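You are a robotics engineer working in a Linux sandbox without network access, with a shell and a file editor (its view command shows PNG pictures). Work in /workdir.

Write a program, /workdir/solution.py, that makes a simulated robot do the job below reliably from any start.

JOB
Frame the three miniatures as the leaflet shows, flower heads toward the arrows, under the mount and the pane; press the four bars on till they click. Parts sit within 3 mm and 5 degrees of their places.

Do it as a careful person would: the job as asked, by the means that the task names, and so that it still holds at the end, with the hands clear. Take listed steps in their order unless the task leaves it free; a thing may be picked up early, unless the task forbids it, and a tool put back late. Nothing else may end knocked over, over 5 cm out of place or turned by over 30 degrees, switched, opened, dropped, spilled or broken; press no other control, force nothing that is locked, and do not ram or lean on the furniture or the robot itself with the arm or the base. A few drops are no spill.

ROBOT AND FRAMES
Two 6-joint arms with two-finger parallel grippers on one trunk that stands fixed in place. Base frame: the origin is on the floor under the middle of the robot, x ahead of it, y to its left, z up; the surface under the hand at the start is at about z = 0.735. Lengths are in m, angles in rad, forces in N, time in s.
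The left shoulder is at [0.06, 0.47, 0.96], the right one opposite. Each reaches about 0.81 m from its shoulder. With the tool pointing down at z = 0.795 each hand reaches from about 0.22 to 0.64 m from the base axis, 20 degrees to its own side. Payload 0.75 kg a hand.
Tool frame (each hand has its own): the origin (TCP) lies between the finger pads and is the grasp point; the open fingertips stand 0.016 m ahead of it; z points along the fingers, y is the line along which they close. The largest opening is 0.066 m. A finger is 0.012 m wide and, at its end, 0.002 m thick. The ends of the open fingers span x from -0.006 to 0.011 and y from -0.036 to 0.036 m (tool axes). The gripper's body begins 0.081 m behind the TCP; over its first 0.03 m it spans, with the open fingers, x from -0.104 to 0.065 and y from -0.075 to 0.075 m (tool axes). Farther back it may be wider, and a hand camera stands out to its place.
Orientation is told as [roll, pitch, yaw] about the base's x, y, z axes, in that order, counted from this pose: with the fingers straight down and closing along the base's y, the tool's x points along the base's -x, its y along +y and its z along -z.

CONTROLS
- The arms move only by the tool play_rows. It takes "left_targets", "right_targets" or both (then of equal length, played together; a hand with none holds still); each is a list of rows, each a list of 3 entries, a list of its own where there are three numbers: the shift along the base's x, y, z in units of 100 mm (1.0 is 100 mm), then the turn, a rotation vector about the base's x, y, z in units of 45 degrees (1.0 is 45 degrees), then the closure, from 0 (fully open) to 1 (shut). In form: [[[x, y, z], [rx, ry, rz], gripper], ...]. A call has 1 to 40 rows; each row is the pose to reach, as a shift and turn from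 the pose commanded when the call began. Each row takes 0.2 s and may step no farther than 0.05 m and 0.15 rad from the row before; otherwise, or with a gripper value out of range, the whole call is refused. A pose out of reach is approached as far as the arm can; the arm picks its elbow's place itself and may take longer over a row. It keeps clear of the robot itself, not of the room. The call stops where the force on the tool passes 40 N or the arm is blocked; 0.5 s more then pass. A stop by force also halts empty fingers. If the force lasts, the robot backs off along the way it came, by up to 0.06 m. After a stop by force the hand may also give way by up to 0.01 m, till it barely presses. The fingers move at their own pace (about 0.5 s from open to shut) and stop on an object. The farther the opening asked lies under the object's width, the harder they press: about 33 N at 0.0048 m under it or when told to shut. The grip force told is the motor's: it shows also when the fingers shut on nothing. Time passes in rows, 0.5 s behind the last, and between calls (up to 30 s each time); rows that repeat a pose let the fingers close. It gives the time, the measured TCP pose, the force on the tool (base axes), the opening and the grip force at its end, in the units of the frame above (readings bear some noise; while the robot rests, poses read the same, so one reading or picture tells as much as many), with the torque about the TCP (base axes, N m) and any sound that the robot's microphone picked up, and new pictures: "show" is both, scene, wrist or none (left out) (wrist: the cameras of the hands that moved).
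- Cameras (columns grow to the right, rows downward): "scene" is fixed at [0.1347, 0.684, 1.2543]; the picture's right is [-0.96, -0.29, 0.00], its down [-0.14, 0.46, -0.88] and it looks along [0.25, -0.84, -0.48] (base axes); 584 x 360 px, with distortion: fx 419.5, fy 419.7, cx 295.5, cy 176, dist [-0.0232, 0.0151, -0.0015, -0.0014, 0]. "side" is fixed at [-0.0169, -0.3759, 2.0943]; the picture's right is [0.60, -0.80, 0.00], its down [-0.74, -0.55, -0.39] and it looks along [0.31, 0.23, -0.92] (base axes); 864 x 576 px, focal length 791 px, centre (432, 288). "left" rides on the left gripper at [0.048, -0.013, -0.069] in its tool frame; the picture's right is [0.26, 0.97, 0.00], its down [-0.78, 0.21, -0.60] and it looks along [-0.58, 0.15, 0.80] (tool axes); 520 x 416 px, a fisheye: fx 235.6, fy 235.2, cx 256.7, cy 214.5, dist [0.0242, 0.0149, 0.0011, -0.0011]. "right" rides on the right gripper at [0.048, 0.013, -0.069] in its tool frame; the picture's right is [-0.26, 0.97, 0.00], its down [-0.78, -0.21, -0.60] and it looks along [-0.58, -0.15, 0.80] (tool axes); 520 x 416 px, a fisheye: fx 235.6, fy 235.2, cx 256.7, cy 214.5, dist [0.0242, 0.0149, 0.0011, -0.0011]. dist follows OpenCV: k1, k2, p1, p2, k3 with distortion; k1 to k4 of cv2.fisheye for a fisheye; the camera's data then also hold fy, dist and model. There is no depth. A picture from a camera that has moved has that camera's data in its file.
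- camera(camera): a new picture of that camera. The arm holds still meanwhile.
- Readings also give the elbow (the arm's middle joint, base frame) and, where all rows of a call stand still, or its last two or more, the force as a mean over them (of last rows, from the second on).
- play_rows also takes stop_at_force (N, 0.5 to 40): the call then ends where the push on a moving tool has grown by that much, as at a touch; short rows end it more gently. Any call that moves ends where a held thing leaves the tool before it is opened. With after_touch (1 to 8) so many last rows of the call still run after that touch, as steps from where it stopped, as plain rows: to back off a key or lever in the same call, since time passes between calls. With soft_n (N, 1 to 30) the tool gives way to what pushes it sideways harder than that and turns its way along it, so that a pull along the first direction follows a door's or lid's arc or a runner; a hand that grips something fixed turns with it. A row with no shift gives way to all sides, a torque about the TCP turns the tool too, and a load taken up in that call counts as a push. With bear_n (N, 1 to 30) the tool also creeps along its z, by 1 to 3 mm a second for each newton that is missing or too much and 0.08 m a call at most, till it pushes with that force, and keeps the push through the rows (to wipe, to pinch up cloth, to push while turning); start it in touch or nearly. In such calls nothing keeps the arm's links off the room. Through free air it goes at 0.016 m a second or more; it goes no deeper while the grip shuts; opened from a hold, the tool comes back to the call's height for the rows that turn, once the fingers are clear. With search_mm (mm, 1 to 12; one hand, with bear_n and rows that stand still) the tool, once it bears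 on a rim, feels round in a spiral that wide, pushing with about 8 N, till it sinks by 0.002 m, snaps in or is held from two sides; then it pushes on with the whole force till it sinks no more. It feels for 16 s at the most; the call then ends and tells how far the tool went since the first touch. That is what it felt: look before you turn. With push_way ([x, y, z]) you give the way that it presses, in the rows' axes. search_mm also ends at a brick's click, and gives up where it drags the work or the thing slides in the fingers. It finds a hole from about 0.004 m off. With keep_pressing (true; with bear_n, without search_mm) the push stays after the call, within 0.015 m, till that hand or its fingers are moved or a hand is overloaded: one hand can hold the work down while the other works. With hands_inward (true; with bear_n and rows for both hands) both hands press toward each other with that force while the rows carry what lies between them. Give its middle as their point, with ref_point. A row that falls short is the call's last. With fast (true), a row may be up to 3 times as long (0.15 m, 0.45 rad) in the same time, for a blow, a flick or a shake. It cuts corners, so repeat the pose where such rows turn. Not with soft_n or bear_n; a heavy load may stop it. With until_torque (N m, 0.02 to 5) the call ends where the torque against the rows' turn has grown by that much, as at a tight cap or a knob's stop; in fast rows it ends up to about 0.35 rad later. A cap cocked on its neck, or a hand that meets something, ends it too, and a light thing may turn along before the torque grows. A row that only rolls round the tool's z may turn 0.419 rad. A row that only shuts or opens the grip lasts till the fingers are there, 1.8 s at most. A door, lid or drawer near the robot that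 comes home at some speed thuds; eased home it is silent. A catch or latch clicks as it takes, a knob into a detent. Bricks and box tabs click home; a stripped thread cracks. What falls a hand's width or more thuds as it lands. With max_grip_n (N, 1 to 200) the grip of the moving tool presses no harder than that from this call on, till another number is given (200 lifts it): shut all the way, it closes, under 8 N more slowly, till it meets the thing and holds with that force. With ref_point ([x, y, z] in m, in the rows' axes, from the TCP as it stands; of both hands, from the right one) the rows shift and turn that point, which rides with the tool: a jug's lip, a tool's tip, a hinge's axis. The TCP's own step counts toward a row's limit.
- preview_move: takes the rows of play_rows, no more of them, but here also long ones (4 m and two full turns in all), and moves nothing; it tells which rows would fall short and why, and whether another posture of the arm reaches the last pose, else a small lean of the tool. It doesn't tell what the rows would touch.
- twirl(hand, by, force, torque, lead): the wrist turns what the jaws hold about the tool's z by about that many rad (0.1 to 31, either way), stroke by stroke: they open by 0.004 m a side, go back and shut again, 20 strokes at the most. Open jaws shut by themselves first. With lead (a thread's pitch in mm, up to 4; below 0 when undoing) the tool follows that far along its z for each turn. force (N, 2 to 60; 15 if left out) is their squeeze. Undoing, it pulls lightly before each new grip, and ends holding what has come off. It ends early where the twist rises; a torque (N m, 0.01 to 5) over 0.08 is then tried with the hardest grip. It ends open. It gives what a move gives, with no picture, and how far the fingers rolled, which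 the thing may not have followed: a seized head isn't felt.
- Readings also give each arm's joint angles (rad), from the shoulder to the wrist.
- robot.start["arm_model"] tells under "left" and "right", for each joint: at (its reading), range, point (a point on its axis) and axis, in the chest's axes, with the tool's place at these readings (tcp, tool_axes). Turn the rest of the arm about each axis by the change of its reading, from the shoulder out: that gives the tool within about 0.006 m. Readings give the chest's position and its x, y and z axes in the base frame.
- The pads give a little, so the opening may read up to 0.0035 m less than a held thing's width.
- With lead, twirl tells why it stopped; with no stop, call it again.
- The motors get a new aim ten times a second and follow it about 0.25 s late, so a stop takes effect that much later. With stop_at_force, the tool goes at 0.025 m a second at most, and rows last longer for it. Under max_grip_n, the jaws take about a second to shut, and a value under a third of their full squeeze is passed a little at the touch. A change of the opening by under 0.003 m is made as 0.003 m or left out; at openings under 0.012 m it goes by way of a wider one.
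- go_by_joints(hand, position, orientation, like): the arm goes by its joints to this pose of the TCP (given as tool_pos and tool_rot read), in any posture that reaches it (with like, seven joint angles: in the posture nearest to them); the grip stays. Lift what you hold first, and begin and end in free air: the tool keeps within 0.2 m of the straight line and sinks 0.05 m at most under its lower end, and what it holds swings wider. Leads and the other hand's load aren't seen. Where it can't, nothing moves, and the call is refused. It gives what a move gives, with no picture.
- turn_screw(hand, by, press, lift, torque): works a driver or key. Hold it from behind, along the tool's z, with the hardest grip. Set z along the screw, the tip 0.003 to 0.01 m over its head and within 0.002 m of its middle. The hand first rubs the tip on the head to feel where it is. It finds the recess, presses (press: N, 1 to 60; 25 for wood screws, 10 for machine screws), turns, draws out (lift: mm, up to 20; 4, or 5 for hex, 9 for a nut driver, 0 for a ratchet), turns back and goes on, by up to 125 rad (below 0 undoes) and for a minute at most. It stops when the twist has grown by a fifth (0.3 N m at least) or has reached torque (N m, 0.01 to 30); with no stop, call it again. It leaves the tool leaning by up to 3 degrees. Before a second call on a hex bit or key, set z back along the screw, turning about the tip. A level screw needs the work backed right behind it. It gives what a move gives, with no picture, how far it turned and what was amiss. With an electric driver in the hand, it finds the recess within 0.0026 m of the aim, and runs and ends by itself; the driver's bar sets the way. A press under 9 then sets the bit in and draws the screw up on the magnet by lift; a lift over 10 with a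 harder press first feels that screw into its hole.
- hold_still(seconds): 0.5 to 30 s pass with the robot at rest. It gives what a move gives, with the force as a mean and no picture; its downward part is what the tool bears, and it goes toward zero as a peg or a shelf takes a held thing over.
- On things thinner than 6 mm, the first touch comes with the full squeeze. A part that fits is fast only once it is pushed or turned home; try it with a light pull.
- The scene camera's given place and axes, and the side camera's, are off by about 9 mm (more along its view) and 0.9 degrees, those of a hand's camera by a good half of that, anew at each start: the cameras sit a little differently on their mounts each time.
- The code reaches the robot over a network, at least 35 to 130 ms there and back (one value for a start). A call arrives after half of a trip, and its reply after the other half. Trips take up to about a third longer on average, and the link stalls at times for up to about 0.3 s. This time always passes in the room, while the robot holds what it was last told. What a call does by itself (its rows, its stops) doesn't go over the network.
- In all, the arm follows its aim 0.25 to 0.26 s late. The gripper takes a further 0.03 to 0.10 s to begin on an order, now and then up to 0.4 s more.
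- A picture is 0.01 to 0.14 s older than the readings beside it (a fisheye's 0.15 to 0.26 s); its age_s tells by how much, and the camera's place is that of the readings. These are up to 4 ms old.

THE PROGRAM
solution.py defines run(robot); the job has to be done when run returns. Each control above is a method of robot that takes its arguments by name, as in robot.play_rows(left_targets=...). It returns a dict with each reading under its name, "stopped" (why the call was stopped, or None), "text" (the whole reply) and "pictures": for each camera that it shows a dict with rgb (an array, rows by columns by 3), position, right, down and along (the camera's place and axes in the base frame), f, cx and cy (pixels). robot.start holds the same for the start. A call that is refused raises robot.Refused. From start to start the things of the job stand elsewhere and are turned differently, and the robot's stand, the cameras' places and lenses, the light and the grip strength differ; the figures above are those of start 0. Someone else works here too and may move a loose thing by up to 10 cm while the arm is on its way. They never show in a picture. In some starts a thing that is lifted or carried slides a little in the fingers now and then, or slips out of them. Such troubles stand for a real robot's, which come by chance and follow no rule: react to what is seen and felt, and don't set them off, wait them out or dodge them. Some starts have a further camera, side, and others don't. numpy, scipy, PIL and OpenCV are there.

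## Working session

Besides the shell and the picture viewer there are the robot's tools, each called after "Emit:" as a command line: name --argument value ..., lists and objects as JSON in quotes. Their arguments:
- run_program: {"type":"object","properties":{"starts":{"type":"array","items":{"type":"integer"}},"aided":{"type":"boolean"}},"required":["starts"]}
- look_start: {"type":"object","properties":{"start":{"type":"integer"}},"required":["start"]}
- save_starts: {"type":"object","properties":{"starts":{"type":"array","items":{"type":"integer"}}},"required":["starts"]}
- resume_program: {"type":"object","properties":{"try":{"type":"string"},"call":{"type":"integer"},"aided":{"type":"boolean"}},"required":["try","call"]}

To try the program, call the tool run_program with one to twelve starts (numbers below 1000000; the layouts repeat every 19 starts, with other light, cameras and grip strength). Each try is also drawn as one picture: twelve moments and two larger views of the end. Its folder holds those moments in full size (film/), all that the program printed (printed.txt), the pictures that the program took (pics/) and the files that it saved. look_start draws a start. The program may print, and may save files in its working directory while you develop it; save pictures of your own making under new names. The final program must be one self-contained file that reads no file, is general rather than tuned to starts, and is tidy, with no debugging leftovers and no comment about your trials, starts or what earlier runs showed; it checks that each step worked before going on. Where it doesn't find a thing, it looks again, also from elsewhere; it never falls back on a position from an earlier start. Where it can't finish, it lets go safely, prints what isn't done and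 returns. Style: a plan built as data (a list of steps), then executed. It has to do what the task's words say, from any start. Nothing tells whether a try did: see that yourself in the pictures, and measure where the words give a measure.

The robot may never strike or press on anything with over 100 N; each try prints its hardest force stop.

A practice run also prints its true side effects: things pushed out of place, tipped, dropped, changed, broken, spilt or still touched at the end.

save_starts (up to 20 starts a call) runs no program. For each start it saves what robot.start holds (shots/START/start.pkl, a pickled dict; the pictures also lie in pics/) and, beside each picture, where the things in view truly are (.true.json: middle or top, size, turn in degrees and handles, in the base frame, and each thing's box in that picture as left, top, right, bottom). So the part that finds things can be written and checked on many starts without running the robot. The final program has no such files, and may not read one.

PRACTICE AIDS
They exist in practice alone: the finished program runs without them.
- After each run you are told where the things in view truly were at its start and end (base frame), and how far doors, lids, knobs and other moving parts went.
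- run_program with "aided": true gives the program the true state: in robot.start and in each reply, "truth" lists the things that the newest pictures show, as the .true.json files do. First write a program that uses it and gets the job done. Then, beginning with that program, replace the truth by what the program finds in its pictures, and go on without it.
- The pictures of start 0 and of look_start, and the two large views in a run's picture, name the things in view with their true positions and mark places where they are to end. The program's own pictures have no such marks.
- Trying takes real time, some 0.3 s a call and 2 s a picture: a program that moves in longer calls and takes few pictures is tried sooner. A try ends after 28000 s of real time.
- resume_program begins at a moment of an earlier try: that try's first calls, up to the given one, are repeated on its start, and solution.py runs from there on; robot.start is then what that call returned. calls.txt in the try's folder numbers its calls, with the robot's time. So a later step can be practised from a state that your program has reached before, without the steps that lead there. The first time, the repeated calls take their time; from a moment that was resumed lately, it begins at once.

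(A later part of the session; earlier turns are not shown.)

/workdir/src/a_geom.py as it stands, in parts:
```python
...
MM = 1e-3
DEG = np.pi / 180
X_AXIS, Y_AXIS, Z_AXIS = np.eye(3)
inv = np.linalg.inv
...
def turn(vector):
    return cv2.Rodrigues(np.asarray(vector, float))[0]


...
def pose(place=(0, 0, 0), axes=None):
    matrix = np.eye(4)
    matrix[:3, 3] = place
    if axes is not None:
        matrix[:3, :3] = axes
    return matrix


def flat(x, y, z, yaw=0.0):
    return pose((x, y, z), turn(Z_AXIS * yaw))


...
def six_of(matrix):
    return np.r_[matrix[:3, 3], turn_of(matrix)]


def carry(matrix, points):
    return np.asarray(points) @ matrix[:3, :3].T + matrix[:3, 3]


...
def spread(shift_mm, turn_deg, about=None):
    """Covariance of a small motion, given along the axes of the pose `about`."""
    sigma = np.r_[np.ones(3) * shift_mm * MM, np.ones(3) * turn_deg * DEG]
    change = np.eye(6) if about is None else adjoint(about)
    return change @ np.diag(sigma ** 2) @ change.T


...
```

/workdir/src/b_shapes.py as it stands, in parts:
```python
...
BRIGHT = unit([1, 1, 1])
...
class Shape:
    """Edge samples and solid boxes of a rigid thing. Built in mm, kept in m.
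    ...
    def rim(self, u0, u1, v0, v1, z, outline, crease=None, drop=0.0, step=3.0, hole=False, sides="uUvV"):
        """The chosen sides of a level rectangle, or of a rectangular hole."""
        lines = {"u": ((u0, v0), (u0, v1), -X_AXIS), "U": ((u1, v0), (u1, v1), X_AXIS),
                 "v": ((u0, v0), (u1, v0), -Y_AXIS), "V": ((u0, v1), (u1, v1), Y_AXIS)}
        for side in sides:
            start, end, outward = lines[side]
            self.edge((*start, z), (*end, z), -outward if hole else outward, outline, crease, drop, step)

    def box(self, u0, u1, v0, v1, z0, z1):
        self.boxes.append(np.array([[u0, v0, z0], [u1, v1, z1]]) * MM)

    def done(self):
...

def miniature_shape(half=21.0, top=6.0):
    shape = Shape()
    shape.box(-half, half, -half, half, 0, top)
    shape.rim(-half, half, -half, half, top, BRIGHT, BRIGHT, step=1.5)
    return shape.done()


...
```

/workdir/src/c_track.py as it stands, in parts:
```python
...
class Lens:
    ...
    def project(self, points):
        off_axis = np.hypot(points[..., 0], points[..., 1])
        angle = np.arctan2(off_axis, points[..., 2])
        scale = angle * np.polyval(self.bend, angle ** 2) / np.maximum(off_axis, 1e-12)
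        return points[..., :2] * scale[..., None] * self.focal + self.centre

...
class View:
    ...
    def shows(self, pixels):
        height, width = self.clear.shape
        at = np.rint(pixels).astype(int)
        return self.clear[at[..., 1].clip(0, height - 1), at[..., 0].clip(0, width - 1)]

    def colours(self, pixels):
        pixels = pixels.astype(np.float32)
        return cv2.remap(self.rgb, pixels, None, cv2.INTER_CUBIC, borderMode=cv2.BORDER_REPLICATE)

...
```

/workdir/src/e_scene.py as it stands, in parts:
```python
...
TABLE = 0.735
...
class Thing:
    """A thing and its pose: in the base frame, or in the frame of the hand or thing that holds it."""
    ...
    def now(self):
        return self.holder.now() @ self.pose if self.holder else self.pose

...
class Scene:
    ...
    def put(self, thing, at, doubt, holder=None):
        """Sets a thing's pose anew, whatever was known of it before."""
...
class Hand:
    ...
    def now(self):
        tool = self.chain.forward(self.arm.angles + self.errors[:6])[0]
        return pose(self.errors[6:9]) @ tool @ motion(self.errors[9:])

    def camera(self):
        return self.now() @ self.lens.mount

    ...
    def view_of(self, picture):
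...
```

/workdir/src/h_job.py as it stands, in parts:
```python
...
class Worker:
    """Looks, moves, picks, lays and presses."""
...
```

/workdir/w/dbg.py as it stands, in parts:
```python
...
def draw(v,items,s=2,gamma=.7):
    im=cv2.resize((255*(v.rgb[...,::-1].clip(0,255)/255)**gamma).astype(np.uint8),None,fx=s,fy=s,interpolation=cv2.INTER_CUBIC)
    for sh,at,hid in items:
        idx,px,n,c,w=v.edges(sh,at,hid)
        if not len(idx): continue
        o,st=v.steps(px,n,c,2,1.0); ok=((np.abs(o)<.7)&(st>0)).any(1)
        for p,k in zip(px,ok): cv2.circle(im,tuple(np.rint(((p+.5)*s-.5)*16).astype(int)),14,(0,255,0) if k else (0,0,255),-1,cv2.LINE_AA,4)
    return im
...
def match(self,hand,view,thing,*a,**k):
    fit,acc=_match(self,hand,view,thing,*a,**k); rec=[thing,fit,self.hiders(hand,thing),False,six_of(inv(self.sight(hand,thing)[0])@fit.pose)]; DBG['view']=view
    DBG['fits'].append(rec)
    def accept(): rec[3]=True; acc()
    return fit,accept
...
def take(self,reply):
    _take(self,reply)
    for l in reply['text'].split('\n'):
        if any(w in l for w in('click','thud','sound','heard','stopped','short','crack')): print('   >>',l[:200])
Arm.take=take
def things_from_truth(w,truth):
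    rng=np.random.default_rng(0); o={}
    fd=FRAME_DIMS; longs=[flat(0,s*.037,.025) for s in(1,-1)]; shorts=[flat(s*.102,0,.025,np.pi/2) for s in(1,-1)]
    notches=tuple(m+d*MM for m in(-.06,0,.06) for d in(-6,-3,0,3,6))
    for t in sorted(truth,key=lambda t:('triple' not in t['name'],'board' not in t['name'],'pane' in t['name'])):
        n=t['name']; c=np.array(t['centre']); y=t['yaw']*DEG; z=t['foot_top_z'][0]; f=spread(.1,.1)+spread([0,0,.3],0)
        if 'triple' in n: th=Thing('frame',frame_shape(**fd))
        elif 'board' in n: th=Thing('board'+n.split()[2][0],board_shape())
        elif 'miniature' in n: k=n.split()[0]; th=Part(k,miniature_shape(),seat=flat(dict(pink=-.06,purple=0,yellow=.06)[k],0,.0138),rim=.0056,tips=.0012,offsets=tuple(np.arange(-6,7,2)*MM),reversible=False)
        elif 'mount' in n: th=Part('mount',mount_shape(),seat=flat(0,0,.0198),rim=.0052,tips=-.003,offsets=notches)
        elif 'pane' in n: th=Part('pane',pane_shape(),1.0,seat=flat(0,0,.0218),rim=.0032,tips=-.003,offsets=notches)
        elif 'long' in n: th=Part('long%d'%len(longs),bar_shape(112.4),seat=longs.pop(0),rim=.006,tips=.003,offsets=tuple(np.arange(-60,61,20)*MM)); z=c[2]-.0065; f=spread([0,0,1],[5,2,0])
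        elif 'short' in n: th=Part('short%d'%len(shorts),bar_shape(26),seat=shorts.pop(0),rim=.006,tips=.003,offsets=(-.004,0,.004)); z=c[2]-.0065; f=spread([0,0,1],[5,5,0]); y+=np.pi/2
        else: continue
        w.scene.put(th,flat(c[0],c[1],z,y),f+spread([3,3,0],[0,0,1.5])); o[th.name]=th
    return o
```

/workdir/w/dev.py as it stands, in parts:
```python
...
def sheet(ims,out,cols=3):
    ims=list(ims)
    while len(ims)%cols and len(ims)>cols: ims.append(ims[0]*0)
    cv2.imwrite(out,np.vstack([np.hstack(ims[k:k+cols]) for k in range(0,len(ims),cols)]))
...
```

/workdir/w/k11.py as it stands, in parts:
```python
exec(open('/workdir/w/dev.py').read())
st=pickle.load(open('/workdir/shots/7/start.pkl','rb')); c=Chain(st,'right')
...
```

View /tmp/m.png

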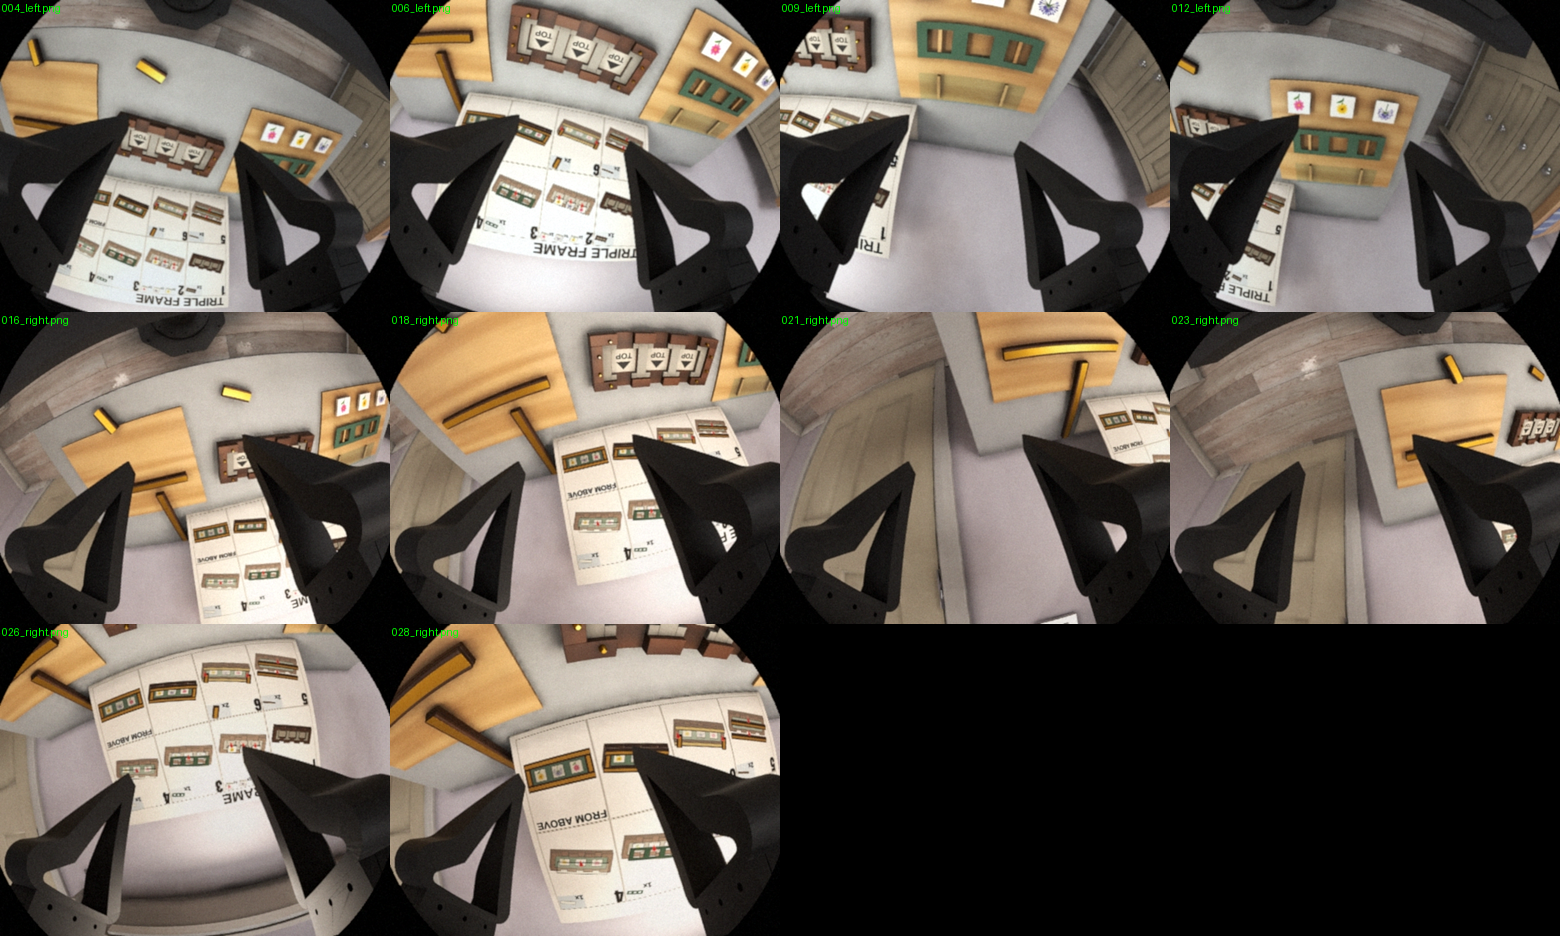

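```bash
cd /workdir; python3 - <<'P'
s=open('src/b_shapes.py').read()
s=s.replace('''def miniature_shape(''','''def leaflet_shape(u=210.0, v=315.0):
    """The leaflet's sheet: u runs to the right and v up from the middle of its foot."""
    shape = Shape()
    shape.box(-u, u, 0, v, -6, 0)
    shape.rim(-u, u, 0, v, 0, BRIGHT, step=6)
    return shape.done()


def miniature_shape(''')
open('src/b_shapes.py','w').write(s)
P
cat > w/d0.py <<'P'
exec(open('/workdir/w/dev.py').read())
import re
STARTS=(20,21,22,24,26,30,34,35,38)
def truth_of(S):
    t=open('/workdir/w/truth.txt').read().split('--- ')[1+S%19]; o=[]
    for l in t.split('\n')[1:]:
        m=re.match(r'(.*?)\s+(\[.*?\]) (\[.*?\]) (\S+) (\S+)',l)
        if m and eval(m[2])[2]<1: o.append(dict(name=m[1],centre=eval(m[2]),yaw=float(m[4]),tilt=float(m[5]),foot_top_z=eval(l[l.rindex('['):])))
    return o
class Fake:
    def __init__(s,st): s.start=st
def load(S): return pickle.load(open(f'/workdir/runs/011_start{S}/log.pkl','rb'))
P
cat > /tmp/a.py <<'P'
exec(open('/workdir/w/d0.py').read()); exec(open('/workdir/w/dbg.py').read().split("def things_from_truth")[1].join(["def things_from_truth",""]))
ims=[];R=[]
for S in STARTS:
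    st,log=load(S); w=Worker(Fake(st)); tr=truth_of(S); T=things_from_truth(w,tr)
    t=[t for t in tr if t['name']=='leaflet'][0]; lf=Thing('leaflet',leaflet_shape()); y=t['yaw']*DEG
    p0=flat(*t['centre'][:2],TABLE,y)@pose((0,-.0605,.001),turn(X_AXIS*68*DEG))
    for t in w.scene.things: w.scene.doubt[t.slot,t.slot]*=.1
    w.scene.put(lf,p0,spread(3,1))
    for k,(side,rep,pic) in enumerate(log):
        h=w.left if side=='left' else w.right; h.arm.take(rep); v=h.view_of(pic)
        for th in w.scene.things:
            f,acc=w.scene.match(h,v,th)
            if f.share>.5 and f.found>8: acc()
            if th is lf and k==8: ff=f; ims.append(draw(v,[(lf.shape,f.pose)],1))
        if k==9:
            U,V=np.meshgrid(np.arange(90,215,.5),np.arange(110,0,-.5)); P=np.stack([U,V,U*0],-1)*MM
            R.append(v.colours(v.project(carry(inv(h.camera())@lf.now(),P))).clip(0,255).astype(np.uint8)[...,::-1])
    e=six_of(inv(p0)@lf.pose); print(S,ff.share,e[:3]*1e3,e[3:]/DEG)
sheet(ims[:3],'/tmp/m.png',3); sheet(R,'/tmp/n.png',5)
P
python3 /tmp/a.py
```

```text
20 0.49807528538056967 [-4.53  1.47 -1.63] [ 1.83 -2.26  1.43]
21 0.486675003252991 [0.58 3.39 0.39] [ 0.42 -0.58  0.42]
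22 0.4762025832353634 [0.07 3.31 1.72] [-0.32  0.    0.01]
24 0.4734021597809423 [-1.71  2.45 -0.97] [-0.2  -2.01  1.15]
26 0.4671145008693812 [-1.09  3.6   1.83] [-0.73  0.05  0.02]
30 0.48902405813023203 [-1.12  2.99 -0.77] [-0.26 -1.13  0.22]
34 0.5353064586511335 [-5.41  2.58 -1.39] [ 3.52 -2.73  1.44]
35 0.5869067044071489 [-2.78  2.88 -1.01] [ 0.75 -0.38  0.26]
38 0.4885230930464217 [-0.06  3.47  2.27] [-0.34 -0.16  0.1 ]
```

View /tmp/m.png

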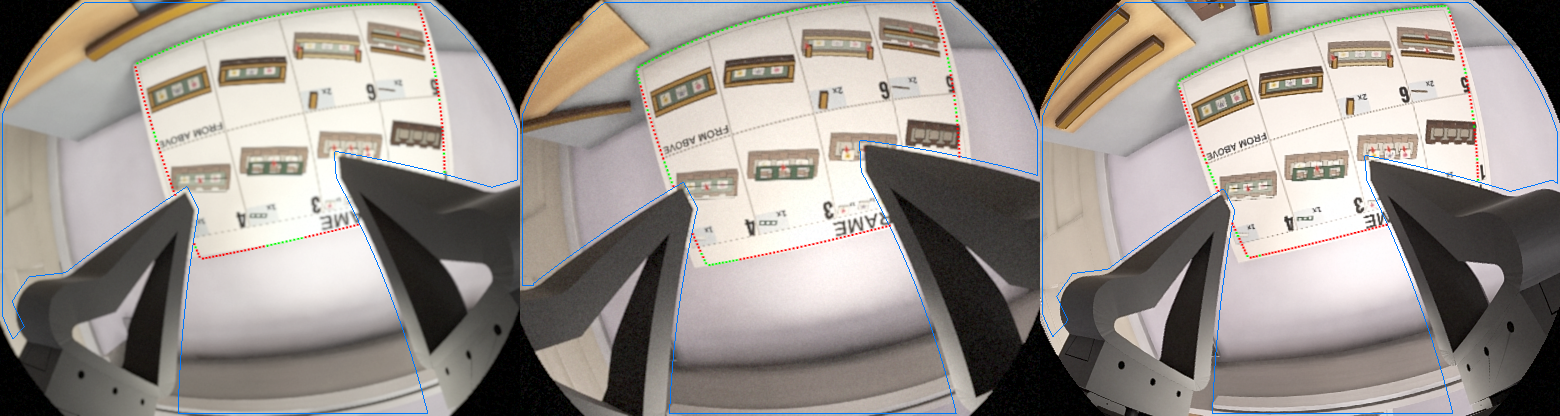

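View /tmp/n.png

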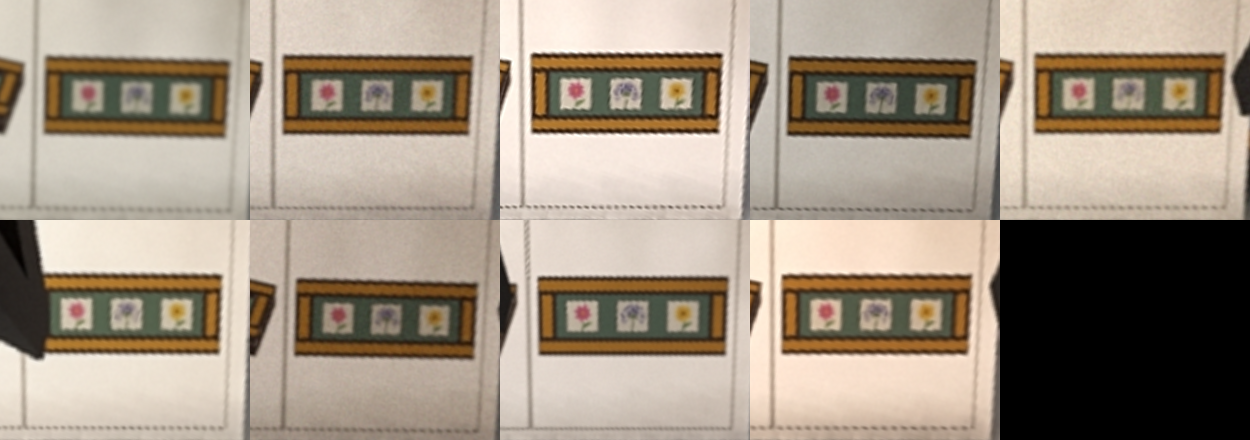

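```bash
cd /workdir; cat > /tmp/a.py <<'P'
exec(open('/workdir/w/d0.py').read()); exec(open('/workdir/w/dbg.py').read().split("def things_from_truth")[1].join(["def things_from_truth",""]))
from scipy.optimize import least_squares
D=[]
for S in STARTS:
    st,log=load(S); w=Worker(Fake(st)); tr=truth_of(S); T=things_from_truth(w,tr)
    t=[t for t in tr if t['name']=='leaflet'][0]; y=t['yaw']*DEG; p0=flat(*t['centre'][:2],TABLE,y)
    for t in w.scene.things: w.scene.doubt[t.slot,t.slot]*=.05
    for rnd in range(2):
      for k,(side,rep,pic) in enumerate(log):
        h=w.left if side=='left' else w.right; h.arm.take(rep); v=h.view_of(pic)
        for th in w.scene.things:
            f,acc=w.scene.match(h,v,th)
            if f.share>.5 and f.found>8: acc()
        if rnd and k in(0,1,4,5,8,9): D.append((v,inv(h.camera())@p0))
pickle.dump(D,open('/tmp/lf.pkl','wb')) if 0 else None
R=[]
for back,tilt in((.0605,68),(.064,68)):
  acc=[]
  for v,p in D:
    U,V=np.meshgrid(np.arange(-230,230,.6),np.arange(335,-15,-.6)); P=np.stack([U,V,U*0],-1)*MM
    px=v.project(carry(p@pose((0,-back,.001),turn(X_AXIS*tilt*DEG)),P)); c=v.colours(px); c/=np.median(c[v.shows(px)],0)/200; c[~v.shows(px)]=np.nan; acc.append(c)
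  R.append(np.nan_to_num(np.nanmedian(acc,0)).clip(0,255).astype(np.uint8)[...,::-1])
sheet(R,'/tmp/n.png',2)
P
python3 /tmp/a.py 2>&1 | tail -3
```

```text
(no output)
```

View /tmp/n.png

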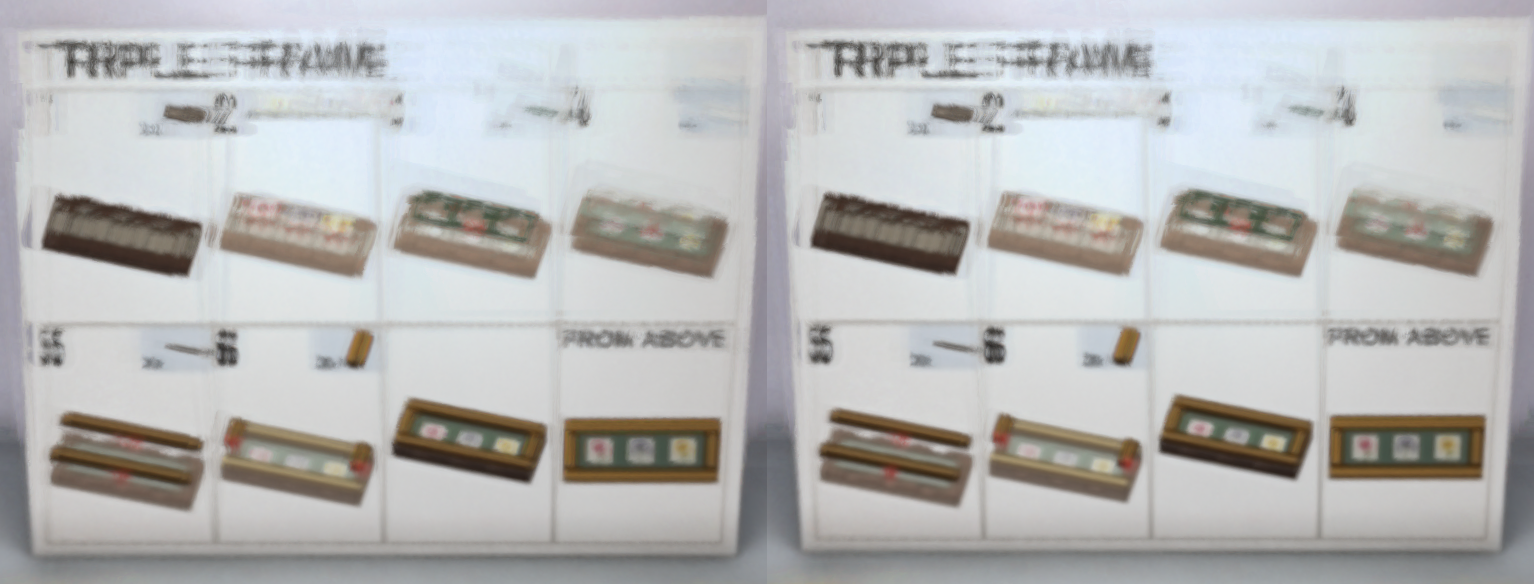

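```bash
cd /workdir; python3 - <<'P'
s=open('/tmp/a.py').read()
a=s.index("R=[]")
s=s[:a]+'''
def rect(back,tilt,st,med=False):
  acc=[]
  for v,p in D:
    U,V=np.meshgrid(np.arange(-230,230,st),np.arange(335,-15,-st)); P=np.stack([U,V,U*0],-1)*MM
    px=v.project(carry(p@pose((0,-back,.001),turn(X_AXIS*tilt*DEG)),P)); c=v.colours(px); c/=np.median(c[v.shows(px)],0)/200; c[~v.shows(px)]=np.nan; acc.append(c)
  return np.nan_to_num((np.nanmedian if med else np.nanmean)(acc,0))
res=[]
for back in(.058,.061,.064):
  for tilt in(70,71,72,73,74,75):
    m=rect(back,tilt,2)[20:160,15:215].mean(2); res.append((np.mean(np.diff(m,axis=0)**2)+np.mean(np.diff(m,axis=1)**2),back,tilt))
res.sort(reverse=True); print(np.array(res[:5])*[1,1e3,1])
im=rect(*res[0][1:],.5,True).clip(0,255).astype(np.uint8)[...,::-1].copy()
def pt(u,v): return (int((u+230)*2),int((335-v)*2))
for u in range(-210,211,10):
  for v in range(0,321,10): cv2.circle(im,pt(u,v),2 if u%50==0 and v%50==0 else 0,(0,0,255),-1)
cv2.imwrite('/tmp/n.png',im)
'''
open('/tmp/a.py','w').write(s)
P
python3 /tmp/a.py 2>&1 | tail -6
```

```text
[[763.11  61.    75.  ]
 [729.7   64.    75.  ]
 [710.73  64.    74.  ]
 [619.29  58.    75.  ]
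 [592.16  61.    74.  ]]
```

View /tmp/n.png

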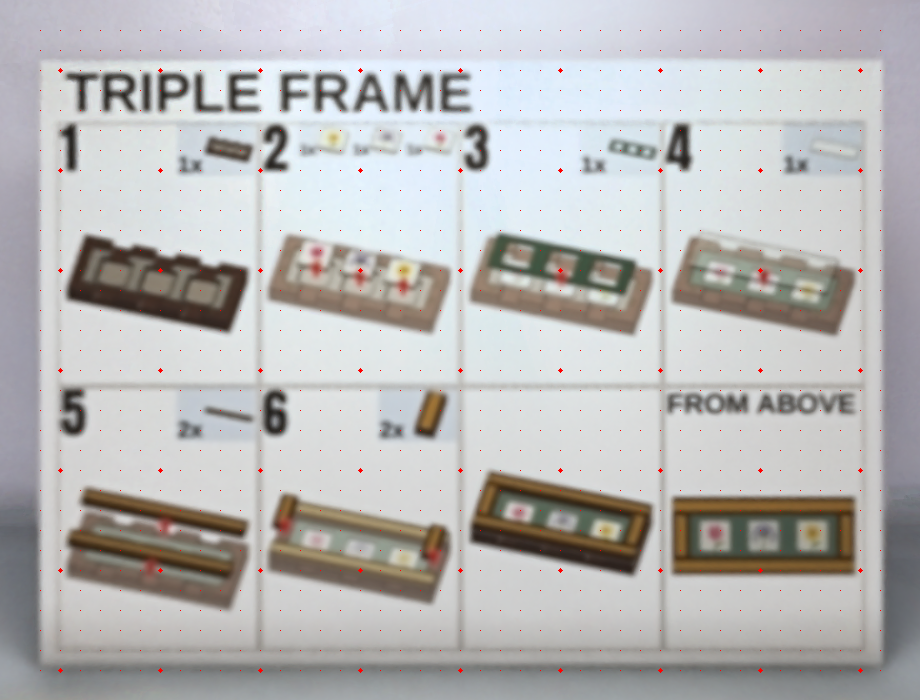

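```bash
cd /workdir; ls; wc -l src/*.py w/*.py; cat w/mk.sh
```

```text
pics
runs
shots
solution.py
src
start0
w
    94 src/a_geom.py
   200 src/b_shapes.py
   198 src/c_track.py
   134 src/d_arm.py
   136 src/e_scene.py
    32 src/f_move.py
    86 src/g_plan.py
   151 src/h_job.py
    14 w/an1.py
    12 w/an2.py
    43 w/ba.py
    34 w/ba1.py
    33 w/base0.py
    23 w/cam.py
    12 w/d0.py
    59 w/dbg.py
    26 w/dev.py
    28 w/f1.py
    15 w/f2.py
    26 w/f3.py
    20 w/f4.py
    36 w/f5.py
    14 w/g1.py
    11 w/g2.py
    17 w/k1.py
    11 w/k10.py
    15 w/k11.py
    47 w/k2.py
    16 w/k3.py
     9 w/k4.py
    21 w/k5.py
     9 w/k6.py
     9 w/k7.py
    24 w/k8.py
    12 w/k9.py
    29 w/kin.py
    15 w/mont.py
    15 w/plot.py
    38 w/s1.py
    43 w/s2.py
    65 w/s3.py
    12 w/t1.py
    18 w/t2.py
    48 w/x1.py
    35 w/x2.py
    12 w/x3.py
    48 w/x4.py
    52 w/x5.py
    51 w/x6.py
    20 w/x7.py
    15 w/zoom.py
  2143 total
#!/bin/bash
# mk.sh test.py : solution.py = sources + test
cd /workdir; python3 - "$@" <<'P'
import sys,glob,re
s='\n\n\n'.join(open(f).read().strip() for f in sorted(glob.glob('src/[a-y]_*.py'))+sys.argv[1:])+'\n'
open('solution.py','w').write(re.sub(r'\n{4,}','\n\n\n',s))
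P
python3 -c "import ast;ast.parse(open('/workdir/solution.py').read())"
```

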